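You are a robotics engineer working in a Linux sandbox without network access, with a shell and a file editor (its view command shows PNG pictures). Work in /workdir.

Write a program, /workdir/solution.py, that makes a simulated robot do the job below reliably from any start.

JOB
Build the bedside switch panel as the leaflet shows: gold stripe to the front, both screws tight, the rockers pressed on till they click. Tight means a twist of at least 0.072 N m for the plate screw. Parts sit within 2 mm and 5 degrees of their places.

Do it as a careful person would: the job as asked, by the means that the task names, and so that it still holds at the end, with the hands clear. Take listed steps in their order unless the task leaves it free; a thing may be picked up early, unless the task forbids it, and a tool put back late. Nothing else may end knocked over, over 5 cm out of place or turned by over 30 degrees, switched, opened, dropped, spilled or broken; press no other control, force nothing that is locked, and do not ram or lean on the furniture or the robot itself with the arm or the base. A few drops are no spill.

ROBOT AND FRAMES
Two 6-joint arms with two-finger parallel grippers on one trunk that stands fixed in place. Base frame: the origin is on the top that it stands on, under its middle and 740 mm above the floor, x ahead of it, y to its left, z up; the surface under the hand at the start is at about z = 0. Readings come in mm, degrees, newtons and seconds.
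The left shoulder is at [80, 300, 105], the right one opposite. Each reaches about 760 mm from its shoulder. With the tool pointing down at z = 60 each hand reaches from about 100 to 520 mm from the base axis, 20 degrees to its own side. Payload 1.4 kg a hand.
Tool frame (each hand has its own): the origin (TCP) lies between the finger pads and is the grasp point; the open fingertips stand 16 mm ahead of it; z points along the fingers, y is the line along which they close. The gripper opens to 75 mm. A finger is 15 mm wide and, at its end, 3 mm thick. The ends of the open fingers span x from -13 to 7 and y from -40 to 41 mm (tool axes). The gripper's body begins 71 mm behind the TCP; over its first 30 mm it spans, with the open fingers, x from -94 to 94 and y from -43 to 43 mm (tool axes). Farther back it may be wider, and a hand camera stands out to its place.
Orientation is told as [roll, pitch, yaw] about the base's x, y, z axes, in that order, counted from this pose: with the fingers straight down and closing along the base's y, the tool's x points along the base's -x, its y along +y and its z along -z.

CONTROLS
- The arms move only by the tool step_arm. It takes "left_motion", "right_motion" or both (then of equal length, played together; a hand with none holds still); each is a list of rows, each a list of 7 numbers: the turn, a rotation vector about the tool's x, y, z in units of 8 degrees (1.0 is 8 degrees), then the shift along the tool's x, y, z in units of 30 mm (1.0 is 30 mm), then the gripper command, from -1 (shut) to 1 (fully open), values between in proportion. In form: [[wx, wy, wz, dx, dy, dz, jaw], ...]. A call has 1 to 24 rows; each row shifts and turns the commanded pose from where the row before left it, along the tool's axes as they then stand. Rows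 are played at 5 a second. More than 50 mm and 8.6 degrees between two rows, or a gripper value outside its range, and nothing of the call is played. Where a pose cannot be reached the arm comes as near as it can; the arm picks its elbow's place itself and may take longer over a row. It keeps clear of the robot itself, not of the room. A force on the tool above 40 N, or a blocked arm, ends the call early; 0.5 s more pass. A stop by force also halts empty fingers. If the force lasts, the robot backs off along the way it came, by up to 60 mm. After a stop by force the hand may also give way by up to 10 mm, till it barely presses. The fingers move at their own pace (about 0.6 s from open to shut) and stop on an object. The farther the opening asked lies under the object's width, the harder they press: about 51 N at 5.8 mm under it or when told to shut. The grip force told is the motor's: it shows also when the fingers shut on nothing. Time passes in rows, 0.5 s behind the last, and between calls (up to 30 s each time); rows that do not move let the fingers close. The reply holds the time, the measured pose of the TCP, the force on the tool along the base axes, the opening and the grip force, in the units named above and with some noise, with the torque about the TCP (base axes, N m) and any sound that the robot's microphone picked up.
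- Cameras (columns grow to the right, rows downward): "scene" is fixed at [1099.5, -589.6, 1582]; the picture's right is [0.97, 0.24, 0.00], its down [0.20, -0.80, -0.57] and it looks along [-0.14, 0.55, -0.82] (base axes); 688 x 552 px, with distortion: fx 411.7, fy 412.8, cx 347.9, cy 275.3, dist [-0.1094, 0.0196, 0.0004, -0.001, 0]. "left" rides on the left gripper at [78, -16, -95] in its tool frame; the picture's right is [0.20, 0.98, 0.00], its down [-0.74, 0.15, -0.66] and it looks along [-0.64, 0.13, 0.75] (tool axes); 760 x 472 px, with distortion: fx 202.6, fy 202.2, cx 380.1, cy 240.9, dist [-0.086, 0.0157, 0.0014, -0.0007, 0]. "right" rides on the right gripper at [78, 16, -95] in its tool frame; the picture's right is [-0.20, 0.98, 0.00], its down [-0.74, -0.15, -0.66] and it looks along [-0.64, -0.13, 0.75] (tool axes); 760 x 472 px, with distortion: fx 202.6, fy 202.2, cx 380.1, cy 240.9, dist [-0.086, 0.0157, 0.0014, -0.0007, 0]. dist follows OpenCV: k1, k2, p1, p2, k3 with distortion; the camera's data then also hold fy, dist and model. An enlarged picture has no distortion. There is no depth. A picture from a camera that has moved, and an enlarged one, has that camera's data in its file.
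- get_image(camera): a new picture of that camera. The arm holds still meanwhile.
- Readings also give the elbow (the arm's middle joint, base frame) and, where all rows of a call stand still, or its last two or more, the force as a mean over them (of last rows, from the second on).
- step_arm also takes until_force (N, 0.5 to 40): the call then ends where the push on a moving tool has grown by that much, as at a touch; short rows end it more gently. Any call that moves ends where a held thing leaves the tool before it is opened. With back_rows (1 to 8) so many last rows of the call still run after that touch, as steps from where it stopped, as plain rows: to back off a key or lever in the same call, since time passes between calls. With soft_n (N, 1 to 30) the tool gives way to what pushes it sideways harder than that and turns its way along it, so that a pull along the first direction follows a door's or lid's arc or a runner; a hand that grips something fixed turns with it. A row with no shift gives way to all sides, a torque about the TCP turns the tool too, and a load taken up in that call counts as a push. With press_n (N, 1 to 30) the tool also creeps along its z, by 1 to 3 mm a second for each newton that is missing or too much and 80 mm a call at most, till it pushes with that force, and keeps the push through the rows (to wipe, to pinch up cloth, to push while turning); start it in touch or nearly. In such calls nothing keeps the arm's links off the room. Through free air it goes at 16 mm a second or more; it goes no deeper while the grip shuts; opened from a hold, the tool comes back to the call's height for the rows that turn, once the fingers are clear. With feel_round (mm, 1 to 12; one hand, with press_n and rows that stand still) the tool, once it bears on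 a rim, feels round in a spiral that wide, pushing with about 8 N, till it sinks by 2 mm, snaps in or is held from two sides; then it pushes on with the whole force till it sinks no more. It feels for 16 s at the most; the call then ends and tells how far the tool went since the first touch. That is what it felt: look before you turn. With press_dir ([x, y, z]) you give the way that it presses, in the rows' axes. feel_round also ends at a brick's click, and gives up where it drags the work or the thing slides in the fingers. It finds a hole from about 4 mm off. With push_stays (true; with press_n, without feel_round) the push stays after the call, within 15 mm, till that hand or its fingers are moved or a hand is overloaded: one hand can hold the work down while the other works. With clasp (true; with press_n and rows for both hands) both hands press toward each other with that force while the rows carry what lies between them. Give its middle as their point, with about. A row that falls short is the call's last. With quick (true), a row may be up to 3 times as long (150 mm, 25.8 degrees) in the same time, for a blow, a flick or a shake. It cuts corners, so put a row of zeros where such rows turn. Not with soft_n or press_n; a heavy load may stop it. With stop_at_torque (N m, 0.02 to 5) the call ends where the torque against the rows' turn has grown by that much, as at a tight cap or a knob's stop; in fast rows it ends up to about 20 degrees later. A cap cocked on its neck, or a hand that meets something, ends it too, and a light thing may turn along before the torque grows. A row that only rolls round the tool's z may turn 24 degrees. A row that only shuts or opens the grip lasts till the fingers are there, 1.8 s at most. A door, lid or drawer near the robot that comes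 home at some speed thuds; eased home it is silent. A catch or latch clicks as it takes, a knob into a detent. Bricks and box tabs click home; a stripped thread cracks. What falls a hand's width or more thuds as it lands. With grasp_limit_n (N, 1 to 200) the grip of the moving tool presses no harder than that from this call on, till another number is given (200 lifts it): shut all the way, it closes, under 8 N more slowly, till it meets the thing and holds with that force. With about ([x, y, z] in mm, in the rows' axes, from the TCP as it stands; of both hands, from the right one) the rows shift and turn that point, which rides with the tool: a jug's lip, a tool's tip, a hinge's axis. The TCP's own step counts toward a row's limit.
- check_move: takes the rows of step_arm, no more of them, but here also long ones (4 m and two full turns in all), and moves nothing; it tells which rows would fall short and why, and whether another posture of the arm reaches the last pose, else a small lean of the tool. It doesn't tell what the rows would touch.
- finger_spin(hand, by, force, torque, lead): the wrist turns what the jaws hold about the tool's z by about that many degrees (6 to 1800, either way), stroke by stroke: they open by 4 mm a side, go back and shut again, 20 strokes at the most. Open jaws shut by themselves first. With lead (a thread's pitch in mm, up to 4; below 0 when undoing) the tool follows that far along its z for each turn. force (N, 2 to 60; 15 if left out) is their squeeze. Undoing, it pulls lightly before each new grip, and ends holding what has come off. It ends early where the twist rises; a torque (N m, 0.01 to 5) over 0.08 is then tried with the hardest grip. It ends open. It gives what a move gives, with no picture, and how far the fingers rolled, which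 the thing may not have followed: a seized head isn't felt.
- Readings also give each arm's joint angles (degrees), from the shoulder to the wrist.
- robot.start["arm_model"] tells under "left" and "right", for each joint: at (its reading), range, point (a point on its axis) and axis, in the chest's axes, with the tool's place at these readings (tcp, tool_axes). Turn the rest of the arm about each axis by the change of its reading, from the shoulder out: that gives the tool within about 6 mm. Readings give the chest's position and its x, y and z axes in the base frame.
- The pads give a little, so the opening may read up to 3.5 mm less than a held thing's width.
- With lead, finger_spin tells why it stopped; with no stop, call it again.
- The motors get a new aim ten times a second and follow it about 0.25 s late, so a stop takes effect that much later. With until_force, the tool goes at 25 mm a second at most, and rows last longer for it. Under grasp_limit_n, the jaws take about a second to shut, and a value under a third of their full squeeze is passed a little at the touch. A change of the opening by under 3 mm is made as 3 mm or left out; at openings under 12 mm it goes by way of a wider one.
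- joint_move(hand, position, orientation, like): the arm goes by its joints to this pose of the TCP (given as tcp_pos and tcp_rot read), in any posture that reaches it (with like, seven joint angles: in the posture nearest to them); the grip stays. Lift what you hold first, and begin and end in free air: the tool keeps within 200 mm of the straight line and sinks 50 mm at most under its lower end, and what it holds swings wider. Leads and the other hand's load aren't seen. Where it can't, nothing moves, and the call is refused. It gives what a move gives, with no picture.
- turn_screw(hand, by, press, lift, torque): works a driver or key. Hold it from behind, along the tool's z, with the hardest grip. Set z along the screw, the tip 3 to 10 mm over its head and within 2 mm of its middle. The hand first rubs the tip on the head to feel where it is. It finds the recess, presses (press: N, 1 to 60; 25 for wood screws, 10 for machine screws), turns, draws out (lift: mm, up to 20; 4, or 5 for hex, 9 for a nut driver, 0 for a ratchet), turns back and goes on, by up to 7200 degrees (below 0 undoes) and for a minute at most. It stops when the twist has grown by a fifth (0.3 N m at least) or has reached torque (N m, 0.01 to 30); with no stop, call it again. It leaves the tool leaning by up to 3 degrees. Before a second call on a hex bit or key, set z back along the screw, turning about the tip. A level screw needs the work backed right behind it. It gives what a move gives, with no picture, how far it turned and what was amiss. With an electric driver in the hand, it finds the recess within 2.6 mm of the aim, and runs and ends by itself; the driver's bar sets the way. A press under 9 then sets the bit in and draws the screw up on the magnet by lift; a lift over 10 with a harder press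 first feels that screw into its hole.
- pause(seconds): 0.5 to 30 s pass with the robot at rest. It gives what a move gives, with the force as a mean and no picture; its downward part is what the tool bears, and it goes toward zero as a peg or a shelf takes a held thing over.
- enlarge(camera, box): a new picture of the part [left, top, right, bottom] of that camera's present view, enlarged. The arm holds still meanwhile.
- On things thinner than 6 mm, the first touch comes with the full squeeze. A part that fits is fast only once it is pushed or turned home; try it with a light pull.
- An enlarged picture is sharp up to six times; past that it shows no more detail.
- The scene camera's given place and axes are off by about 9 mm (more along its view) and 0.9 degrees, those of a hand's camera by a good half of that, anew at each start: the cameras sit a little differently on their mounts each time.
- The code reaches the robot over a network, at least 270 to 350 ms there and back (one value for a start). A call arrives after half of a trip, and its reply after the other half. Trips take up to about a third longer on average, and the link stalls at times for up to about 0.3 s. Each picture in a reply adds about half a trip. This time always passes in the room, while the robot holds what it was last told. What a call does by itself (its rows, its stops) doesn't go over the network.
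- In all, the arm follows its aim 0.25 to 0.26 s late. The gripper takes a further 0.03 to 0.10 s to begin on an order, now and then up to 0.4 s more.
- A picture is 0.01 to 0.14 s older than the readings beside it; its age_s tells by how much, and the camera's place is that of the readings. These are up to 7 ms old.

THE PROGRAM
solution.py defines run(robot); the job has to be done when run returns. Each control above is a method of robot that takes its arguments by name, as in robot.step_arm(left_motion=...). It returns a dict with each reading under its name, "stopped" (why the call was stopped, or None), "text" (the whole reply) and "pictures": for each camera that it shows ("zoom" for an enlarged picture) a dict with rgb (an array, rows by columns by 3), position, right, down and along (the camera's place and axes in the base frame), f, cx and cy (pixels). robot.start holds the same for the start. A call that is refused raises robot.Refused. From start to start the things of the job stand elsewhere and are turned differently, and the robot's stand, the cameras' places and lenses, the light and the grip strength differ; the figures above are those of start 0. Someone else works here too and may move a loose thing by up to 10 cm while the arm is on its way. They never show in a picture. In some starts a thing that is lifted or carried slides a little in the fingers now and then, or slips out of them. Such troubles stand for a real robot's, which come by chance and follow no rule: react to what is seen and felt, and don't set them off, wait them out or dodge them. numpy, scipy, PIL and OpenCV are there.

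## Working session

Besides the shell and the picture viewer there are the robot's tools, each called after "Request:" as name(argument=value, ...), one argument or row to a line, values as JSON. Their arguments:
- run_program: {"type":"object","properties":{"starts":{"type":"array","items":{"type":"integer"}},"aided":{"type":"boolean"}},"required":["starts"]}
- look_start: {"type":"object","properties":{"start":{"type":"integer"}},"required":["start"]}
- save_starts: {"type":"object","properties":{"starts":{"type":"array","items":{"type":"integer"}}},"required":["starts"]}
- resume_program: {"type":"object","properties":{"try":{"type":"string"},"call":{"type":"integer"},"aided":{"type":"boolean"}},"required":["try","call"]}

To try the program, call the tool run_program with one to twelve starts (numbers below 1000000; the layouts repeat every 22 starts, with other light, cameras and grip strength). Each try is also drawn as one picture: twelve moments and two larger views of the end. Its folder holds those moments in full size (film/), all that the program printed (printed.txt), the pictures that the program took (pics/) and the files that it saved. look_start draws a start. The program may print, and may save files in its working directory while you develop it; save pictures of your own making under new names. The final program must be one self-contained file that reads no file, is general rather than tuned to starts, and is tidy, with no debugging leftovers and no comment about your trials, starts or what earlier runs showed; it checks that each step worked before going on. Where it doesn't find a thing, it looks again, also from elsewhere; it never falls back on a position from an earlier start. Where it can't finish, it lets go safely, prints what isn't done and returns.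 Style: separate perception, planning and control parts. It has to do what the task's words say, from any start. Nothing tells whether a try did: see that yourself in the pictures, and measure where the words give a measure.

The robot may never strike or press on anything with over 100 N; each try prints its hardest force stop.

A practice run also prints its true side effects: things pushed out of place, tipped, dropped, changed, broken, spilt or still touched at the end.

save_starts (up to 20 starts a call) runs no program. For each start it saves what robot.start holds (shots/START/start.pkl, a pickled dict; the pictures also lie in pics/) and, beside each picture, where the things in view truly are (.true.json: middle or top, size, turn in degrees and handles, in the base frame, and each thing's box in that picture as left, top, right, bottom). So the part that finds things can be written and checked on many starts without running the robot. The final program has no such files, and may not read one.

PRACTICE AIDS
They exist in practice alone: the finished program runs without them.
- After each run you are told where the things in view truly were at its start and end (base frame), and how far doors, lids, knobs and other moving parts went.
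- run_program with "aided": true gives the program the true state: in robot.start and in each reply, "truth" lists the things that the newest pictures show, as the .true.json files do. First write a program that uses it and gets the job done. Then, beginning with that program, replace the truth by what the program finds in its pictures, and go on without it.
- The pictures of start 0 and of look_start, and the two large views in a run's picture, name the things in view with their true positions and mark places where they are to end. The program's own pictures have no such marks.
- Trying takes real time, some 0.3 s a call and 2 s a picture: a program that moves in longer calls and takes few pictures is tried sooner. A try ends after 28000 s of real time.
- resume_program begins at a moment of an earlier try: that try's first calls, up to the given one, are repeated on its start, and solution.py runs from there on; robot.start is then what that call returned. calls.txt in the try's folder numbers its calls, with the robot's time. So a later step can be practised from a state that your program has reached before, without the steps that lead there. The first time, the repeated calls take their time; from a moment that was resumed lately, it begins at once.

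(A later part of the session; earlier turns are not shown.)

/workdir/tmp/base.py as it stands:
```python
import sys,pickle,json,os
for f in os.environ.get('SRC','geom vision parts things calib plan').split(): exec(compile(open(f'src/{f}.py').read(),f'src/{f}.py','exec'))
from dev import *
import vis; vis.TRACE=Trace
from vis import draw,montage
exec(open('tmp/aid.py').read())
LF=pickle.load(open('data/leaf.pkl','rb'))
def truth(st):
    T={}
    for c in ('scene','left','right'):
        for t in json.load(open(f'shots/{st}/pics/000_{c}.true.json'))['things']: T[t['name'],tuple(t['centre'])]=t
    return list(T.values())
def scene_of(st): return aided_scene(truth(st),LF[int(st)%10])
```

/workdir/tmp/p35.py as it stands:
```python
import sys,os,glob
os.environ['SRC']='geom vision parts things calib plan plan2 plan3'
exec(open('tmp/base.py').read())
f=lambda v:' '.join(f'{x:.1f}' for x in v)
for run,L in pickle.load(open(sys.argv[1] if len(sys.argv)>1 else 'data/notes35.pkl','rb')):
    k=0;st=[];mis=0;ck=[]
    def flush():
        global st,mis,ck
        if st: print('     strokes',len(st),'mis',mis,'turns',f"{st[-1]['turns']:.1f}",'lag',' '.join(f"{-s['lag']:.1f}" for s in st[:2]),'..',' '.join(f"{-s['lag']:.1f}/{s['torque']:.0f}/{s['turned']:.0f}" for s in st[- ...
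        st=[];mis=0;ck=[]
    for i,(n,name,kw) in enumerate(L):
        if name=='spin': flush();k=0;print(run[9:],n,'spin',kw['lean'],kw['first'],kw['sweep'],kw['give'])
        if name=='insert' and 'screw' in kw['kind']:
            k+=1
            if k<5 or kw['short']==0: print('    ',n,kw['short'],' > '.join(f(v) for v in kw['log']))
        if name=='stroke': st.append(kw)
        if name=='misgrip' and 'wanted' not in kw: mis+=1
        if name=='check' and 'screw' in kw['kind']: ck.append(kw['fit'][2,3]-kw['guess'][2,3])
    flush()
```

```bash
cd /workdir; sed -i "s/^    k=0;st=\[\];mis=0;ck=\[\]/    if '034' in run: continue\n&/" tmp/p35.py; ./py tmp/p35.py | cut -c1-170
```

```text
start44 467 spin 0 70 170 -5
     484 0 -0.7 -0.5 22.3 > 0.2 -0.6 16.5 > -0.8 0.6 4.1
     strokes 14 mis 0 turns 6.3 lag 0.9 0.9 .. 0.7/2/170 1.0/2/169 0.8/4/170 -0.0/-3/52 1.7/14/169 seen 2.4 1.8 1.2
start44 713 spin 0 60 170 -5
     732 0 -1.3 -0.5 22.1 > 0.2 -1.1 16.6 > 0.2 -0.3 4.8
     strokes 16 mis 0 turns 6.9 lag 1.0 0.8 .. 1.1/1/169 1.2/5/169 0.9/6/169 1.6/15/168 -0.0/-10/34 seen 2.1 1.2 -1.0
start45 514 spin 0 70 170 -5
     541 -2 0.0 -1.3 21.1 > -1.4 0.9 15.9 > -2.6 0.2 11.3 > -2.4 1.0 11.1 > -0.9 -1.8 11.1
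     554 -2 1.1 0.7 21.4 > -1.9 1.3 16.4 > -3.1 1.8 10.7 > -3.0 1.7 10.7 > -2.8 -0.7 10.6
     569 -2 -0.1 -0.1 23.6 > -2.3 0.9 15.8 > -2.8 0.8 10.9 > -2.5 1.2 10.7 > -2.0 -1.1 10.5
     576 0 0.1 -1.0 24.1 > -0.7 2.2 16.7 > -2.3 0.9 6.4
     strokes 13 mis 0 turns 6.1 lag 1.2 0.8 .. 0.7/5/170 0.9/2/170 1.2/9/169 0.9/10/169 1.8/15/169 seen 2.8 0.9 -2.0
start45 803 spin 0 60 170 -5
     817 -1 0.3 -2.1 24.3 > 1.6 -1.0 23.2 > 0.2 0.8 -1.4 > 1.8 -1.3 21.7
     828 -1 0.9 -0.3 23.7 > 0.9 0.1 22.0 > 0.2 0.7 -1.2 > 1.7 0.8 20.5
     835 -1 0.7 -0.6 24.1 > 0.5 1.0 20.7 > 0.0 0.2 -0.3 > 0.3 -0.3 20.1
     848 -2 0.5 0.6 22.3 > -0.1 0.9 16.1 > -1.3 1.2 9.8 > -1.4 1.3 9.7 > -1.5 1.3 9.7
     868 0 -0.9 0.3 21.0 > -1.1 0.7 14.1 > -2.5 1.9 3.0
     strokes 15 mis 0 turns 6.6 lag 1.0 1.2 .. 0.6/8/170 0.8/4/170 1.5/12/169 -0.0/-14/6 1.9/17/168 seen 1.2 1.7 -0.4
start47 522 spin 0 70 170 -5
     542 0 0.3 0.2 22.1 > -0.6 0.7 17.0 > -1.0 0.7 6.2
     strokes 13 mis 0 turns 6.1 lag 1.3 1.0 .. 1.1/5/170 1.1/5/170 1.4/3/169 1.5/6/169 2.4/18/168 seen 0.5 -1.0 -2.0
start47 1449 spin 0 60 170 -5
     1468 -1 -0.3 1.6 22.8 > -0.6 0.4 21.9 > 0.2 0.5 -0.8 > -0.6 2.3 20.3
     1473 0 -0.6 1.3 21.9 > 0.5 -0.6 16.1 > -0.8 0.2 4.3
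     strokes 14 mis 0 turns 6.6 lag 0.9 1.1 .. 1.3/10/169 1.3/4/169 1.4/4/169 1.0/4/170 1.9/16/169 seen -0.4 -2.1 -2.5
start48 552 spin 5 30 170 -5
     568 -1 -0.6 -0.7 20.9 > 0.0 -1.0 18.0 > -0.7 -0.7 1.4 > -0.2 -1.8 19.3
     579 -2 -0.3 -0.9 21.6 > -0.2 -2.3 17.5 > -1.2 -1.3 7.7 > -0.5 -0.8 7.8 > -0.4 -1.4 7.6
     588 0 0.7 -1.3 23.0 > -1.6 0.3 13.7 > -0.4 0.6 4.6
     strokes 14 mis 0 turns 6.6 lag 0.8 0.5 .. 1.2/5/170 1.3/3/170 1.2/8/169 2.0/15/169 1.7/12/169 seen 1.3 2.3 -0.6
start48 828 spin 0 60 170 -5
     849 0 -1.3 -1.9 22.3 > -0.2 -1.2 15.6 > 0.2 -1.1 4.5
     strokes 14 mis 0 turns 6.3 lag 1.1 1.3 .. 1.4/2/169 1.4/3/169 -0.0/-5/54 1.3/8/169 2.1/19/168 seen -0.2 1.4 -1.5
start49 491 spin 10 30 170 -5
     513 0 -1.7 -1.1 21.2 > -0.0 -0.5 15.6 > -1.2 0.9 5.1
     strokes 15 mis 0 turns 6.8 lag 0.9 1.0 .. 0.9/8/170 0.6/6/170 0.9/17/170 -0.0/-12/52 1.8/18/169 seen -0.5 -2.1 -1.7
start49 705 spin 0 60 170 -5
     730 -1 7.0 -4.8 28.8 > 4.7 -3.0 22.1 > 0.3 0.7 -1.4 > 5.3 -3.3 21.0
     739 0 0.4 -0.6 22.4 > -2.1 0.7 9.6 > -2.6 0.7 3.8
     strokes 17 mis 1 turns 6.8 lag 1.1 1.6 .. -0.0/-8/39 1.4/5/170 -0.0/-8/26 2.2/12/169 2.1/15/169 seen 2.0 1.8 1.7
start51 440 spin 10 30 170 -5
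     462 -1 -0.6 -0.2 21.6 > -0.3 0.4 21.0 > 0.4 0.4 -0.9 > -0.2 0.2 20.4
     471 -1 -1.1 -0.0 20.6 > -0.0 0.5 20.2 > 0.2 0.2 -0.4 > -0.3 0.0 20.2
     482 -1 0.7 -1.2 22.0 > 1.3 -1.0 19.8 > 0.1 0.1 -0.1 > 1.2 -2.3 20.1
     491 -1 0.5 0.1 21.2 > 2.1 0.4 19.9 > -0.0 -0.0 0.0 > 1.1 -0.8 20.0
start51 653 spin 10 30 170 -5
start51 675 spin 10 30 170 -5
     697 -1 -0.2 -1.2 23.9 > 0.4 0.1 20.8 > 0.3 0.3 -0.6 > 0.0 -0.5 20.3
     704 -1 -0.7 -0.3 23.8 > -1.6 1.4 20.6 > 0.1 0.1 -0.2 > -2.4 0.4 20.1
     711 0 -1.5 -1.4 23.2 > 0.7 0.1 17.8 > -1.6 -0.7 2.7
     strokes 14 mis 0 turns 6.2 lag -0.0 0.8 .. 1.6/5/170 1.1/2/170 1.1/4/170 1.2/2/170 1.9/18/169 seen 0.6 0.1 -0.9
start51 942 spin 5 20 170 -5
start51 995 spin 5 20 170 -5
start51 1059 spin 5 20 170 -5
start51 1109 spin 5 20 170 -5
start51 1150 spin 5 20 170 -5
start51 1182 spin 5 20 170 -5
start53 495 spin 5 30 170 -5
     513 -1 -0.1 0.4 24.3 > 0.8 -1.4 21.1 > 0.1 0.1 -0.4 > 2.4 1.7 20.2
     520 -1 1.4 0.4 22.6 > 1.6 -1.4 20.4 > 0.0 0.0 -0.1 > 0.3 -2.1 20.1
     529 -1 2.6 1.6 23.8 > 2.6 0.1 20.4 > 0.0 0.0 -0.0 > 3.2 2.2 20.0
     536 -1 1.6 0.2 23.1 > 1.4 -0.1 20.2 > 0.0 0.0 -0.0 > 2.1 1.0 20.0
start53 666 spin 0 90 130 -5
start53 690 spin 0 90 130 -5
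     711 0 -1.8 1.0 22.0 > -1.1 1.0 14.4 > -1.4 0.8 10.1 > -1.4 0.6 10.3 > 0.1 0.6 3.6
     strokes 17 mis 0 turns 6.1 lag 0.8 0.8 .. 1.2/7/129 1.5/6/129 1.2/4/129 1.3/9/129 2.3/15/128 seen -1.6 -1.8 -1.9
start53 992 spin 5 20 170 -5
start53 1172 spin 5 20 170 -5
start53 1360 spin 0 60 170 -2
start53 1755 spin 10 70 120 0
start53 2116 spin 0 60 170 -5
start53 2146 spin 0 60 170 -5
start55 499 spin 0 70 170 -5
     523 -2 -0.3 5.1 22.9 > 0.8 1.0 15.8 > -0.1 0.1 11.9 > -0.2 0.4 11.7 > -0.1 0.5 11.7
     534 -1 -0.1 0.3 23.4 > 0.0 -0.3 22.1 > 0.1 0.6 -1.4 > 0.4 0.8 20.8
     545 -1 0.4 1.3 22.1 > 0.6 0.7 20.9 > 0.0 0.3 -0.6 > 1.2 1.1 20.3
     552 -1 1.5 1.5 22.7 > 0.6 0.3 20.3 > -0.1 -0.4 0.9 > 1.9 1.3 19.6
     709 0 1.4 0.2 22.2 > -3.5 1.8 15.8 > -5.6 -0.3 11.4 > -5.6 -1.3 10.4 > -6.9 -0.1 6.6
     strokes 2 mis 27 turns 0.9 lag 1.1 1.4 .. 1.1/4/170 1.4/5/170 seen -3.0 -3.2 -4.7
start55 1034 spin 0 70 170 -5
start55 1318 spin 0 70 170 -5
start55 1565 spin 0 70 170 -5
start55 1838 spin 0 70 170 -5
start55 2091 spin 0 70 170 -5
start61 472 spin 0 70 170 -5
     489 0 -0.8 1.0 21.8 > 1.4 0.6 17.1 > 1.2 0.9 4.1
     strokes 14 mis 0 turns 6.2 lag 1.1 1.0 .. 1.3/8/169 1.4/6/169 1.0/5/170 2.0/16/168 -0.0/-11/45 seen -1.9 -3.1 -3.8
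start61 706 spin 10 20 170 -5
     720 0 -1.1 0.4 23.3 > -0.5 0.7 15.6 > -2.0 1.4 4.8
     strokes 13 mis 0 turns 6.1 lag 1.0 0.7 .. 1.4/7/170 1.1/8/170 1.0/12/170 1.2/5/170 2.1/18/169 seen 0.5 -0.8 -1.9
start63 523 spin 0 70 170 -5
     542 0 1.1 0.7 22.8 > 0.3 0.4 16.9 > -1.0 0.9 4.2
     strokes 19 mis 0 turns 7.6 lag 0.8 1.1 .. -0.0/-12/2 1.5/12/169 1.4/14/169 -0.0/-9/6 -0.0/-9/10 seen -2.2 -2.1 -3.0
start63 847 spin 0 60 170 -5
     865 -1 0.0 -0.4 22.8 > 0.1 -0.8 21.6 > 0.2 0.5 -1.2 > 1.0 -0.2 20.5
     874 -1 0.3 0.9 22.6 > -0.4 0.0 20.4 > 0.0 0.1 -0.3 > 0.8 0.6 20.1
     879 -1 0.9 -1.5 23.3 > -0.6 -1.1 19.9 > 0.0 0.0 -0.0 > -0.4 -2.2 20.0
     892 0 -1.3 1.0 23.2 > 0.0 0.1 17.7 > -0.1 0.1 9.8 > -0.6 -1.2 4.8
     strokes 17 mis 0 turns 7.4 lag 1.1 1.3 .. 1.6/6/170 1.7/17/169 1.8/10/169 -0.0/-16/65 2.1/17/169 seen -0.3 1.9 0.0
```

```bash
cd /workdir && ls src && wc -l src/*.py && cat mkx.sh && cat mk.sh && cat ed.py && cat src/devlog.py
```

```text
arm.py
bench.py
build.py
calib.py
devlog.py
find.py
geom.py
job.py
parts.py
plan.py
plan2.py
plan3.py
screw.py
survey.py
things.py
vision.py
   277 src/arm.py
   151 src/bench.py
   237 src/build.py
   178 src/calib.py
    41 src/devlog.py
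   115 src/find.py
   180 src/geom.py
    91 src/job.py
   152 src/parts.py
   105 src/plan.py
   226 src/plan2.py
   114 src/plan3.py
   208 src/screw.py
   183 src/survey.py
   185 src/things.py
   351 src/vision.py
  2794 total
#!/bin/bash
# dev build (with logging): ./mkx.sh [extra files]
for f in geom vision parts things calib find plan plan2 plan3 arm bench survey build screw job devlog; do cat src/$f.py; done > solution.py; [ $# -gt 0 ] && cat "$@" >> solution.py
python3 lint.py; python3 -c "import solution"
#!/bin/bash
cat "$@" > solution.py
import glob
def sub(a,b):
    hits=[p for p in glob.glob('src/*.py') if a in open(p).read()]
    assert len(hits)==1,(hits,a[:90])
    s=open(hits[0]).read();assert s.count(a)==1,(s.count(a),a[:90]);open(hits[0],'w').write(s.replace(a,b))
def cut(a,b,new=''):
    """replace from the start of a up to (not including) b"""
    hits=[p for p in glob.glob('src/*.py') if a in open(p).read()]
    assert len(hits)==1,(hits,a[:90])
    s=open(hits[0]).read();i=s.index(a);j=s.index(b,i+1) if b else len(s);open(hits[0],'w').write(s[:i]+new+s[j:])

import pickle as _pickle, os as _os
class Rec:
    """dev: wraps the robot and records all replies"""
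    def __init__(self, robot):
        self._r = robot; self.start = robot.start; self.Refused = robot.Refused; self.n = 0
        self._f = open('rec.pkl', 'wb'); self._save('start', {}, robot.start)
    def _save(self, name, kw, r):
        d = dict(r)
        if d.get('pictures'):
            d['pictures'] = {c: {k: (cv2.imencode('.png', v, [cv2.IMWRITE_PNG_COMPRESSION, 1])[1] if k == 'rgb' else v) for k, v in p.items()} for c, p in d['pictures'].items()}
        _pickle.dump((self.n, name, kw, d, time.time()), self._f); self._f.flush()
    def note(self, what, /, **kw):
        _pickle.dump((self.n, 'note:' + what, kw, {}, time.time()), self._f); self._f.flush()
    def __getattr__(self, name):
        def call(**kw):
            self.n += 1
            r = self._last = getattr(self._r, name)(**kw)
            self._save(name, kw, r)
            return r
        return call
class _P(_pickle.Pickler):
    def persistent_id(self,o):
        if isinstance(o,Rec): return ('robot',)
        if isinstance(o,Kind): return ('kind',[k for k,v in globals().items() if v is o and k.isupper()][0])
        if isinstance(o,Grip):
            for k,v in globals().items():
                if isinstance(v,Kind) and k.isupper() and o in v.grips: return ('grip',k,v.grips.index(o))
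        if isinstance(o,type) and globals().get(o.__name__) is o: return ('class',o.__name__)
def checkpoint(robot,*state):
    with open(f'ck_{robot.n}.pkl','wb') as f: _P(f).dump(state)
def restore(robot,data):
    import io
    class U(_pickle.Unpickler):
        def persistent_load(self,p):
            return robot if p[0]=='robot' else globals()[p[1]].grips[p[2]] if p[0]=='grip' else globals()[p[1]]
    return U(io.BytesIO(data)).load()

def where(e):
    import traceback
    if not isinstance(e,Trouble): print('BUG',repr(e)[:200],[(f.name,f.lineno) for f in traceback.extract_tb(e.__traceback__)[-4:]])
```

```bash
cd /workdir && cat src/arm.py
```

```text
# ======================================================================================
# Control: one arm with its camera
# ======================================================================================


class Trouble(Exception):
    """A step did not go as it should."""


MISHAPS = Trouble, ArithmeticError, LookupError, ValueError
MISHAPS = (Exception,) #dev


class Shot:
    """Pictures taken from one posture of an arm."""

    def __init__(self, q, lag, pictures):
        self.q, self.lag, self.pictures, self.camera = q, lag, pictures, None


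class Arm:
    """Moves in true poses: it allows for the calibration and leads each joint through its friction."""

    FRICTION = np.array([[0.4, 0.42, 0.45, 0.85, 0.8, 0.85], [0, 0.115, 0.11, 0, 0, 0]])  # degrees, and more for each N m
    STIFFNESS = np.radians([80.0, 80.0, 80.0, 10.0, 10.0, 10.0])
    LEAST_STEP = np.array([0.08, 0.08, 0.15, 0.05, 0.07, 0.12])

    def __init__(self, robot, side):
        self.robot, self.side = robot, side
        self.kinematics = Kinematics(side)
        self.body, self.snaps, self.leant = Body(self.kinematics), 0, False
        self.note(robot.start)
        self.frame = Picture(robot.start["pictures"][side])
        self.calibration = Calibration(self.kinematics, inv(self.kinematics.forward(self.q)) @ self.frame.told)
        self.survey = Survey(self.calibration)
        self.command, self.in_step, self.opening = self.q, False, self.width
        self.trim = np.zeros((2, 6))
        self.taken, self.load, self.strain = None, NO_LOAD, np.zeros(6)

    def note(self, reply):
        def reading(name):
            return reply[f"{self.side}_{name}"]
        self.q = self.kinematics.inverse(reading_pose(reading("tcp_pos"), reading("tcp_rot")))[0]
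        self.width, self.posture = reading("width"), list(reading("joint angles"))
        self.force = np.array(reading("wrist_force")) #dev
        self.stopped, text = reply.get("stopped"), reply.get("text", "")
        self.fell_short = "out of reach" in text
        self.snaps += any("snap" in line or "click" in line for line in text.splitlines() if line.startswith("heard"))
        self.leant |= "leant on" in text

    @property
    def lag(self):
        return self.command - self.q

    @property
    def tool(self):
        return self.calibration.tool(self.q, self.lag)

    def leads(self, q):
        """How far the command must lead each joint to move it backward, and forward."""
        return self.trim + np.outer((-1, 1), self.FRICTION[0] + self.FRICTION[1] * np.abs(self.kinematics.gravity(q)))

    def margin(self, T):
        """Degrees left to the nearest limit at this pose, for the true joints and for their readings."""
        kinematics = self.kinematics
        return min(kinematics.margin(T), kinematics.margin(kinematics.forward(self.calibration.joints(T))))

    def joints(self, T):
        """The joint readings for a pose; where the arm doesn't reach so far, the tool leans about its fingertips."""
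        tip = apply(T, TIP)
        across = unit(np.cross(tip - self.kinematics.base, Z))
        for lean in np.arange(0, 15, 0.5):
            leaning = pose(tip, from_rotvec(lean * across)) @ pose(-tip) @ T
            (true, left), q = self.kinematics.inverse(leaning), self.calibration.joints(leaning)
            if max(true[3], q[3]) < Kinematics.HIGH[3] - 1 and left > 7:
                break
        return q

    def clearance(self, T, obstacles, width, load=None, pad=0.0):
        return self.body.clearance(self.kinematics.inverse(T)[0], width, obstacles, self.load if load is None else load, pad)

    def reaches(self, T, obstacles, width, rise=0.0, spare=0.0, load=None):
        """Whether the tool can stand at T, and `rise` above it, with some room to spare."""
        poses = [shifted(T, dz * Z) for dz in {0.0, rise}]
        return (all(self.kinematics.margin(T) > 2 + spare and self.margin(T) > 2 + spare for T in poses)
                and all(self.clearance(T, obstacles, width, load) > spare for T in poses))

    # ---- pictures

    def aim(self, shot):
        """Place a shot's pictures by the present calibration."""
        tool = self.calibration.tool(shot.q, shot.lag)
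        shot.camera = tool @ self.calibration.lens
        for picture in shot.pictures:
            picture.pose, picture.hidden_by = shot.camera, [(hand_shape(max(self.width, 0)), tool)]
        return shot

    def look(self, *regions):
        """One picture for each region: an enlargement round its points, or the whole view for None."""
        pictures = []
        self.frame.pose = self.tool @ self.calibration.lens
        for points in regions:
            if points is None:
                data = self.robot.get_image(camera=self.side)["pictures"][self.side]
            else:
                uv = self.frame.project(points)
                low = np.clip(uv.min(0) - 3, 0, self.frame.size - 40)
                high = np.clip(uv.max(0) + 3, low + 40, self.frame.size)
                data = self.robot.enlarge(camera=self.side, box=[int(v) for v in (*low, *high)])["pictures"]["zoom"]
            pictures.append(Picture(data))
        self.q = self.kinematics.inverse(pictures[-1].told @ inv(self.calibration.mount))[0]
        return self.aim(Shot(self.q, self.lag, pictures))

    # ---- commands

    def resume(self):
        """Make the commanded pose known again; the hand must be in free air."""
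        if not self.in_step:
            self.command, self.in_step = np.clip(self.q, Kinematics.LOW + 2, Kinematics.HIGH - 2), True
            T = self.kinematics.forward(self.command)
            try:
                self.note(self.robot.joint_move(hand=self.side, position=T[:3, 3].tolist(),
                                                orientation=reading_angles(T).tolist(), like=self.posture))
            except self.robot.Refused:
                self.command, self.in_step = self.q, False

    def send(self, commands, **options):
        """Play commanded joint angles, one row each or as many as their step needs. False if it was stopped."""
        rows, last = [], self.command
        for q in np.clip(commands, Kinematics.LOW + 1, Kinematics.HIGH - 1):
            a, b = self.kinematics.forward(last), self.kinematics.forward(q)
            v = twist(inv(a) @ b)
            count = int(max(np.linalg.norm(v[:3]) / 46, np.linalg.norm(v[3:]) / 8.2)) + 1
            for i in range(count):
                v = twist(inv(blend(a, b, i / count)) @ blend(a, b, (i + 1) / count))
                rows.append([*(v[3:] / 8).tolist(), *(v[:3] / 30).tolist(), float(np.clip(self.opening / 37.5 - 1, -1, 1))])
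            last = q
        for part in np.array_split(np.array(rows), -(-len(rows) // 24)):
            self.note(self.robot.step_arm(**{f"{self.side}_motion": part.tolist()}, **options))
            if self.stopped or self.fell_short:
                self.command, self.strain, self.in_step = self.q, np.zeros(6), False
                return False
        self.command = last
        return True

    def drive(self, path, speed, strains=None, **options):
        """Follow joint angles at about `speed` mm a row, slowing toward the end; `strains` lead them against a load."""
        loaded = strains is not None
        strains = np.broadcast_to(strains if loaded else 0.0, np.shape(path))
        path, strains = np.vstack([self.q, path]), np.vstack([strains[:1], strains])
        length = row_cost(self.kinematics, path)
        marks, step = [length[-1]], min(speed, 2.0)
        while marks[-1] > step:
            marks.append(marks[-1] - step)
            step = min(speed, 2.2 * step, max(marks[-1] / 1.6, 6.0))
        leads = self.leads(path[-1])
        lead = np.clip(self.lag - self.strain, *leads)
        at, commands, run, before = self.q.copy(), [], np.zeros(6), self.strain
        for i, mark in enumerate(marks[::-1]):
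            q = np.array([np.interp(mark, length, column) for column in path.T])
            step = (q - at) * (np.abs(q - at) > self.LEAST_STEP)
            lead = np.where(step == 0, lead, leads[(step > 0) * 1, range(6)])
            run = np.where(step * run < 0, step, run + step)
            at = np.where(np.abs(run) > self.LEAST_STEP, q, at)
            self.strain = np.array([np.interp(mark, length, column) for column in strains.T])
            fading = max(0.0, 1 - (i + 1) / min(3, len(marks)))
            commands.append(at + lead + self.strain + fading * (before - self.strain))
        done = self.send(commands + commands[-1:], **options)
        for j in np.flatnonzero((done and not loaded) & (np.abs(run) > 1.5)):
            way, excess = int(run[j] > 0), self.lag[j] - lead[j]
            self.trim[way, j] += 0.2 * excess * (abs(self.trim[way, j] + excess) < 0.7)
        return done

    def travel(self, T, obstacles, speed=36.0):
        """Go to a pose through free air."""
        def room(q, pad):
            return self.clearance(self.calibration.tool(q), obstacles, max(self.width, self.opening), pad=pad)

        for attempt in range(3):
            self.resume()
            way = next((way for pad in (9, 0) for way in free_ways(self.q, self.joints(T), room, pad)), None)
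            if way is None:
                raise Trouble(f"the {self.side} arm has no free way")
            if self.drive(way, speed):
                return
            if self.stopped:
                break
        raise Trouble(f"the {self.side} arm {self.stopped or 'falls short'}")

    def over(self, T, height):
        """The pose over T, by this height or as near to it as the arm reaches."""
        while height > 10 and self.margin(shifted(T, height * Z)) < 2.2:
            height -= 2
        return shifted(T, height * Z)

    def glide(self, T, speed=8.0, push=None, **options):
        """Go straight to a pose; `push` is a force to give on the way and the point of the tool that gives it."""
        here = self.calibration.tool(self.q)
        count = int(np.linalg.norm(T[:3, 3] - here[:3, 3]) / 8) + 2
        way = np.array([self.joints(blend(here, T, t)) for t in np.linspace(0, 1, count)])
        return self.drive(way[1:], speed, push and [self.bias(*push, q) for q in way[1:]], **options)

    def land(self, T, start, point, within):
        """Go from `start` to a pose in free air, and over again till a point of the tool is this close (sideways, in height)."""
        aim = T
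        for attempt in range(4):
            self.glide(start, 12)
            self.resume()
            self.glide(aim, 6)
            miss = self.miss(T, point)[:3]
            self.robot.note('land', miss=miss) #dev
            if np.hypot(*miss[:2]) < within[0] + 0.3 * attempt and abs(miss[2]) < within[1] + 0.3 * attempt:
                break
            aim = shifted(aim, 0.7 * miss)

    def miss(self, T, point):
        """Shift of a point of the tool, and turn, that are still to go."""
        here = self.tool
        return np.r_[apply(T, point) - apply(here, point), rotvec(T[:3, :3] @ here[:3, :3].T)]

    def jacobian(self, point, q=None):
        q = self.q if q is None else q
        pivots, axes, tool = self.kinematics.frames(q + self.calibration.error(q, self.lag))
        return turning(pivots, axes, apply(tool, point))

    def bias(self, load, point, q=None):
        """How far the command must lead the joints for a point of the tool to give this force (and moment, N mm)."""
        J = self.jacobian(point, q)
        return (J[:3] * 180 / np.pi).T @ load[:3] / 1000 / self.STIFFNESS + J[3:len(load)].T @ load[3:] / 1000 / self.STIFFNESS

    def give(self, direction):
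        """Millimetres that the fingertips give way along a direction for each newton."""
        return direction @ self.jacobian(TIP)[:3] @ self.bias(direction, TIP)

    def bear(self, forces, point):
        """Give these forces, one a row, with a point of the tool that is in touch or nearly."""
        strains, (back, forth) = [self.bias(np.array(force, float), point) for force in forces], self.leads(self.q)
        leads = [np.where(s > 0, forth, -back) * np.tanh(s / 0.7) for s in strains]
        self.strain = strains[-1]
        return self.send([self.q + s + lead for s, lead in zip(strains, leads)])

    def shove(self, way, directions, force, most, halt):
        """Take the fingertips through seven poses against a drag of about `force`, giving at `most` so much and halting
        halfway if asked. Returns the drag as felt, or None if they did not get there."""
        done = 0
        for stop in (3, 6, 6, 6) if halt else (6, 6, 6):
            path = [self.joints(T) for T in way[min(done, stop):stop + 1]]
            if not self.drive(path, 10, [self.bias(force * directions[stop], TIP, q) for q in path]):
                break
            short, done = self.miss(way[stop], TIP)[:3] @ directions[stop], stop + 1
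            force = np.clip(force + 0.9 * short / self.give(directions[stop]), 0, most)
            if stop == 6 and short < 2.5:
                return force
        return None

    def fingers(self, opening):
        self.opening = opening
        self.send([self.command] * 2)

    def take(self, thing):
        """Note that the fingers have just shut on a thing, and where."""
        self.taken = thing, self.tool, self.width

    @property
    def holding(self):
        return self.taken is not None and self.width > min(self.taken[2] - 1.5, 3)

    def carry(self, kind, held):
        self.load = np.c_[apply(held, kind.skin), np.full(len(kind.skin), 2.0)]

    def release(self, opening, rise=30):
        """Open the fingers and lift them clear."""
        self.fingers(min(opening, 75))
        self.taken, self.load = None, NO_LOAD
        self.glide(self.over(self.tool, rise), 12)
```

```bash
cd /workdir && cat src/bench.py src/survey.py
```

```text
# ======================================================================================
# Control: looking at the box and moving it
# ======================================================================================


class Bench:
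    """Both arms and the table."""

    REST = np.array([-4.0, 8.0, 78.0, 72.0, 90.0, 0.0])
    YARD = ((340, 640), (-200, 200))

    def __init__(self, robot):
        self.robot, self.scene, self.yard = robot, Scene(), None
        self.arms = self.left, self.right = Arm(robot, "left"), Arm(robot, "right")
        self.active, self.friction, self.leaflets = None, Pushes.DRAG, {}

    def use(self, arm):
        """Clear the table for this arm, whose commanded pose may have changed while the other one worked."""
        if self.active not in (None, arm):
            self.park(self.active)
        arm.in_step &= self.active is arm
        self.active, self.scene.leaflet = arm, self.leaflets[arm.side]
        return arm

    def park(self, arm):
        arm.travel(arm.calibration.tool(self.REST), self.scene.obstacles())

    def warily(self, plan, gives=Scene.GIVES):
        """What `plan` finds with the most room kept to the leaflet, or None."""
        for self.scene.give in gives:
            found = plan()
            if found:
                return found
        return None

    def face(self, arm, points, distances, skip=0):
        """Take the hand to where its camera sees these points well."""
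        obstacles = self.scene.obstacles()
        for T in viewpoints(arm.calibration, arm.frame, arm.q, points, distances):
            if arm.reaches(T, obstacles, max(arm.width, arm.opening), spare=6):
                skip -= 1
                if skip < 0:
                    return arm.travel(T, obstacles)
        raise Trouble("there is no place to look from")

    def see_box(self, arm, shift, turn, guesses=()):
        """Find the box again: within `shift` mm and `turn` degrees of where it should be or of other guesses, else anywhere."""
        scene, shape = self.scene, self.scene.assembly_shape()
        offsets = lattice(x=(shift, 3), y=(shift, 3), z=(3, 3), yaw=(turn, 1.5))

        def candidates(pictures):
            yield from (scene.box, *guesses)
            for T in scan(shape, pictures, self.YARD, 0, 5, 4):
                yield flat_pose(*T[:3, 3], yaw_of(scene.box) + wrap(yaw_of(T) - yaw_of(scene.box), 180))

        for attempt in range(4):
            rim = apply(scene.box, [(x, y * (1 + attempt), 40) for x in np.linspace(-140, 140, 7) for y in both(56)])
            self.face(self.use(arm), rim, (190, 240, 300), skip=8 * attempt)
            shot = arm.look(None)
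            for guess in candidates(shot.pictures):
                fit = locate(shape, guess, shot.pictures, offsets, 2.5, [shift, shift, 3, 0.7, 0.7, turn])
                self.robot.note('box', guess=scene.box, fit=fit.pose, support=fit.support, amount=fit.amount) #dev
                if fit.support > 0.6 - 0.02 * attempt and fit.amount > 40:
                    key = object()
                    arm.survey.add(key, 0.0, shot, fit)
                    arm.survey.adjust()
                    scene.box = level_pose(arm.survey.places[key], 0)
                    return
        raise Trouble("the box is not to be seen")

    def push(self, push):
        """Make one push with shut fingers and see what came of it; False if no arm can make it."""
        scene, pushes = self.scene, self.yard.pushes
        length, first = pushes.length[push], scene.box
        last = placed(carried(state_of(first), pushes.result[push]))
        stroke = self.warily(lambda: self.yard.stroke_for(push, last), Scene.GIVES[:3])
        if not stroke:
            return False
        arm, way, normals = stroke
        start = shifted(way[0], -8 * normals[0])
        self.use(arm).opening = 0
        arm.travel(shifted(start, 30 * Z), scene.obstacles())
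        arm.glide(start, 14)
        felt = arm.shove(way, normals, 0.85 * self.friction * pushes.share[push], 20, length > 50)
        if felt is not None:
            self.friction += min(length / 200, 0.4) * (np.clip(felt / pushes.share[push], 4, 16) - self.friction)
        away = shifted(pose(arm.tool[:3, 3], way[-1][:3, :3]), -8 * normals[-1])
        arm.glide(away, 12)
        arm.glide(shifted(away, 30 * Z), 20)
        self.robot.note('push', before=first, after=last, side=arm.side, length=length, give=scene.give, felt=felt and felt / pushes.share[push], friction=self.friction) #dev
        scene.box = last
        self.see_box(arm, 10 + 0.12 * length, 4 + 0.05 * length, [blend(first, last, t) for t in (0.66, 0.33, 0)])
        return True

    def drag(self, station):
        """Pinch a wall of the open box and draw it toward a station, as far as one grip allows; False if no arm can."""
        scene, opening = self.scene, WALL + 12
        route = self.yard.route(state_of(scene.box), station.state)
        hold = self.warily(lambda: self.yard.hold_for(route, opening), Scene.GIVES[1:4])
        if not hold:
            return False
        arm, grip, count = hold
        self.use(arm).opening = opening
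        arm.travel(arm.over(scene.box @ grip.pose, 35), scene.obstacles())
        arm.glide(scene.box @ grip.pose, 12)
        arm.fingers(0)
        held = inv(arm.tool) @ scene.box
        first = scene.box #dev
        stops = [*range(5, count - 3, 8), count - 1] if abs(arm.width - WALL) < 2.5 else []
        for begin, end in zip([0] + stops + stops[-1:] * 2, stops + stops[-1:] * 2):
            state = state_of(arm.tool @ held)
            if begin == end and np.linalg.norm(wrap(route[end] - state) * (1, 1, 2)) < 5:
                break
            states = np.vstack([state, route[min(begin + 1, end):end + 1]])
            path = [arm.joints(placed(s) @ inv(held)) for s in states[1:]]
            loads = [friction(a, b) for a, b in zip(states, states[1:])]
            if not arm.drive(path, 10, [arm.bias(self.friction * load, held[:3, 3], q) for load, q in zip(loads, path)]):
                break
            short = wrap(route[end] - state_of(arm.tool @ held))
            gives = arm.jacobian(held[:3, 3]) @ arm.bias(loads[-1], held[:3, 3])
            work = loads[-1][[0, 1, 5]] * (1, 1, np.pi / 180)
            self.friction = np.clip(self.friction + 0.6 * (work @ short) / (work @ gives[[0, 1, 5]]), 3, 20)
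        scene.box = placed(state_of(arm.tool @ held))
        self.robot.note('drag', before=first, after=scene.box, goal=route[count - 1], side=arm.side, width=arm.width, count=(count, len(route)), give=scene.give) #dev
        arm.glide(arm.tool)
        arm.release(opening, 35)
        self.see_box(arm, 18, 9)
        return True

    def move_box(self, place, slack):
        """Bring the box to a station, unless it lies within `slack` times that station's play."""
        barred, pushes, moves = [], self.yard.pushes, 0
        for _ in range(70):
            state, station = state_of(self.scene.box), Station(self.yard, *place)
            if station.miss(state) < (min(slack, 1) + moves / 40 if moves else slack):
                return
            if self.scene.holds(COVER) or not self.drag(station):
                push = self.yard.plan(state, station.miss, barred)
                if push is None:
                    break
                longer = np.where((pushes.point == pushes.point[push]).all(1), pushes.length - pushes.length[push], np.nan)
                if not self.push(push):
                    barred += list(np.flatnonzero(longer >= 0))
                    continue
                moved = np.linalg.norm(wrap(state_of(self.scene.box) - state) * (1, 1, 2)) > 4
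                barred = [] if moved else barred + list(np.flatnonzero(longer <= 0))
            moves += 1
        if station.miss(state) > 2:
            raise Trouble("the box can't be brought to where it is needed")


# ======================================================================================
# Control: getting to know the arms and the table
# ======================================================================================


class Surveyor(Bench):
    """Calibrates each arm on what it sees, and keeps the list of the things that lie about."""

    POSTURES = np.array([(40, 13, 91, 66, 120, -108), (-5, 18, 70, 78, 79, -14), (-4, 26, 68, 58, 60, 106), (-30, 17, 81, 76, 71, 97)], float)
    STOCK = {"left": {SWITCH: 5, JACK: 1, SOCKET: 1, DRIVER: 1, BLOCK: 1, ROCKER: 5}, "right": {GRID: 1, COVER: 1, TERMINAL: 1}}
    TELLS = {BOX: ((100, 134), both(30), (40, 47)), GRID: ((60, 128), both(30), (5,)),
             COVER: (both(30), both(52), (8,)), JACK: (both(14), both(20), (MODULE_TOP,))}

    def __init__(self, robot):
        super().__init__(robot)
        self.dice, self.homes = np.random.default_rng(0), {}
        self.unknown = Obstacles().add(np.eye(4), (330, 700), both(600), (0, 140))
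        self.unknown.add(flat_pose(318, 0, 0, 90) @ LEANING, both(245), (0, 305), (-25, 0))

    def tour(self, arm, obstacles, elsewhere):
        """Wide pictures of the arm's half of the table, from the usual postures or from others near them."""
        shots = []
        for q in self.POSTURES:
            others = (q + self.dice.uniform(-1, 1, 6) * (6, 4, 4, 4, 9, 6) for _ in range(50 * elsewhere))
            arm.travel(arm.calibration.tool(next((u for u in others if arm.room(u, obstacles, 75) > 8), q)), obstacles)
            shots.append(arm.look(None))
        return shots

    def get_bearings(self):
        """Calibrate both arms and find everything."""
        for arm in self.arms:
            arm.resume()
            arm.glide(pose(np.r_[arm.tool[:2, 3] + (20, 0), 190], rot("y", -15) @ DOWN), 30)
            for attempt in range(4):
                shots = self.tour(arm, self.unknown, attempt > 0)
                if self.calibrate(arm, shots):
                    break
            else:
                raise Trouble(f"the {arm.side} camera does not show the box, its tray and the leaflet")
            arm.travel(arm.calibration.tool(self.REST - (0, 5, 0, 0, 0, 0)), self.unknown)
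        self.yard, self.homes = Yard(self.scene, self.arms), dict(self.leaflets)
        self.see_box(self.right, 10, 4)
        self.scene.box = self.turned_right(self.right, BOX, self.scene.box)

    def calibrate(self, arm, shots):
        """Start an arm's calibration afresh from its fingers, the box and the things on its tray; False if one is not seen."""
        arm.calibration = calibration = Calibration(arm.kinematics, arm.calibration.mount)
        arm.survey = survey = Survey(calibration)
        pics = [shot.pictures[0] for shot in shots]
        for pic in pics:
            pic.pose, pic.hidden_by = calibration.lens, []
        fit = locate(hand_shape(arm.width), np.eye(4), pics, lattice(x=(9, 3), y=(9, 1.5), z=(9, 3)), 1.5, [5, 5, 5, 0.7, 0.7, 0.7])
        survey.add_fingers(calibration.lens, fit)
        survey.adjust()
        over_yard = arm.aim(shots[2])
        offsets = lattice(x=(9, 3), y=(9, 3), z=(16, 4), roll=(3, 3), pitch=(3, 3), yaw=(3, 1.5))
        fit = max((locate(BOX.shape, T, over_yard.pictures, offsets, 2.5, [20] * 3 + [5] * 3)
                   for T in scan(BOX.shape, over_yard.pictures, self.YARD, 0, 5, 3)), key=lambda fit: fit.support)
        self.robot.note('find', what='box', fit=fit.pose, support=fit.support) #dev
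        if fit.support < 0.5:
            return False
        survey.add("box", 0.0, over_yard, fit)
        survey.adjust()
        tray = scan(TRAY, self.aimed(arm, shots), ((400, 560), arm.kinematics.sign * np.array([200, 440])), 0, 5, 1)[0]
        tray = flat_pose(*tray[:3, 3], 90 + wrap(yaw_of(tray), 90))
        if self.learn(arm, shots[::-1], "tray", TRAY, tray, 6) < 2:
            return False
        self.scene.trays[arm.side] = survey.places["tray"]
        if not self.find_leaflet(arm, shots, flat_pose(305, 0, 0, 90)):
            return False
        for thing in self.stock(arm, shots):
            if thing.kind is not DRIVER:
                self.learn(arm, shots, object(), thing.kind.shape, thing.pose, 3)
        survey.forget("tray")
        survey.adjust()
        self.scene.box = level_pose(survey.places["box"], 0)
        self.take_in(arm, shots)
        return self.find_leaflet(arm, shots, self.scene.leaflet)

    @staticmethod
    def aimed(arm, shots):
        return [arm.aim(shot).pictures[0] for shot in shots]

    def learn(self, arm, shots, key, shape, T, shift):
        """Adjust the calibration to a thing near T in each shot that shows it well; returns how many did."""
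        count = 0
        for shot in shots:
            if arm.aim(shot).pictures[0].open_view(apply(T, shape.corners)).mean() > 0.45:
                fit = spot(arm.calibration, shot, shape, arm.survey.places.get(key, T), shift, 2)
                if fit.support > 0.5:
                    arm.survey.add(key, T[2, 3], shot, fit)
                    arm.survey.adjust(1)
                    count += 1
        return count

    def find_leaflet(self, arm, shots, guess):
        offsets = lattice(x=(24, 4), y=(60, 4), yaw=(6, 1.5))
        fit = locate(LEAFLET, guess, self.aimed(arm, shots), offsets, 3, [50, 50, 0.3, 0.1, 0.1, 5])
        self.robot.note('find', what='leaflet', fit=fit.pose, support=fit.support) #dev
        if fit.support > 0.45:
            self.scene.leaflet = self.leaflets[arm.side] = level_pose(fit.pose, 0)
        return fit.support > 0.45

    def wanted(self, arm):
        """How many things of each kind should lie loose on the arm's side."""
        return {kind: count - len(self.scene.holds(kind)) for kind, count in self.STOCK[arm.side].items()}

    def stock(self, arm, shots):
        """The loose things on the arm's side that these shots show."""
        pics, found = self.aimed(arm, shots), []
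        known = [] if self.scene.box is None else [Thing(BOX, self.scene.box)]
        for kind, count in self.wanted(arm).items():
            if count:
                found += search(kind, count, pics, ((210, 665), arm.kinematics.sign * np.array([40, 570])), self.scene, known + found)
        return found

    def take_in(self, arm, shots):
        """Note where the arm's tray and the loose things on its side now are."""
        scene, found = self.scene, self.stock(arm, shots)
        fit = locate(TRAY, scene.trays[arm.side], self.aimed(arm, shots), lattice(x=(16, 2), y=(16, 2), yaw=(6, 1)), 2,
                     [15, 15, 0.3, 0.1, 0.1, 5], [(thing.kind.shape, thing.pose) for thing in found])
        self.robot.note('find', what='tray', fit=fit.pose, support=fit.support) #dev
        if fit.support > 0.4:
            scene.trays[arm.side] = level_pose(fit.pose, 0)
        scene.renew(self.STOCK[arm.side], found)
        self.robot.note('stock', side=arm.side, things=[(t.kind.name, t.pose) for t in found]) #dev

    def complete(self, arm, kinds):
        """Whether all the loose things of these kinds have been found."""
        wanted = self.wanted(arm)
        return all(len(self.scene.loose(kind)) >= wanted[kind] for kind in kinds if kind in wanted)

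    def look_round(self, arm):
        """Find the things on the arm's side anew, from more places while one is missing."""
        shots = []
        for attempt in range(3):
            shots += self.tour(self.use(arm), self.scene.obstacles(), attempt > 0)
            self.take_in(arm, shots)
            if self.complete(arm, self.STOCK[arm.side]):
                break
        self.find_leaflet(arm, shots, self.leaflets[arm.side])
        arm.leant = False

    def slide_leaflet(self, arm, y):
        """Pinch the leaflet's side edge and slide it along its foot till its middle is at about this y."""
        scene, opening = self.scene, 40
        self.use(arm).opening, scene.give = opening, Scene.GIVES[0]
        home, edge = self.homes[arm.side], edge_grip(arm.kinematics.sign)
        grip = scene.leaflet @ edge
        shift = (home @ pose((y - home[1, 3]) * X) @ edge - grip)[:3, 3]
        arm.travel(grip @ pose(-30 * Z), scene.obstacles())
        arm.glide(grip, 12)
        arm.fingers(0)
        start = arm.tool
        if 1.5 < arm.width < 9:
            arm.shove([shifted(start, t * shift) for t in np.linspace(0, 1, 7)], [unit(shift)] * 7, 1.3, 3.5, True)
            felt = np.linalg.norm(arm.strain) / np.linalg.norm(arm.bias(unit(shift), TIP)) #dev
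            arm.glide(arm.tool)
            self.robot.note('slide', width=arm.width, felt=felt, shift=shift, made=twist(inv(start) @ arm.tool), before=scene.leaflet) #dev
        made, before = (arm.tool - start)[:3, 3] * (1, 1, 0), dict(self.leaflets)
        self.leaflets[arm.side] = shifted(scene.leaflet, made)
        arm.fingers(opening)
        arm.glide(shifted(grip, made) @ pose(-30 * Z), 12)
        self.look_round(arm)
        self.leaflets = {side: scene.leaflet @ inv(before[arm.side]) @ T for side, T in before.items()}
        self.yard = Yard(scene, self.arms)

    def turned_right(self, arm, kind, T):
        """T, or T turned half round, as close pictures of the telling end of a thing show it to be."""
        region, lead = np.array(list(itertools.product(*self.TELLS[kind])), float), 0.0
        region = min((region, region * (-1, 1, 1)), key=lambda end: np.linalg.norm(apply(T, end).mean(0) - arm.kinematics.base))
        for attempt in range(4):
            self.face(self.use(arm), apply(T, region), (170, 220, 280), skip=10 * attempt)
            shot = arm.look(apply(T, region + np.sign(region - region.mean(0)) * (8, 8, 0)))
            fit = spot(arm.calibration, shot, kind.shape, T, 5, 3)
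            if fit.support > 0.4:
                lead += facing(kind.shape, fit.pose, shot.pictures)
            self.robot.note('facing', kind=kind.name, lead=lead, support=fit.support) #dev
            if abs(lead) > 0.2:
                return T @ pose(R=rot("z", 0 if lead > 0 else 180))
        raise Trouble(f"the front of the {kind.name} can't be told from its back")
```

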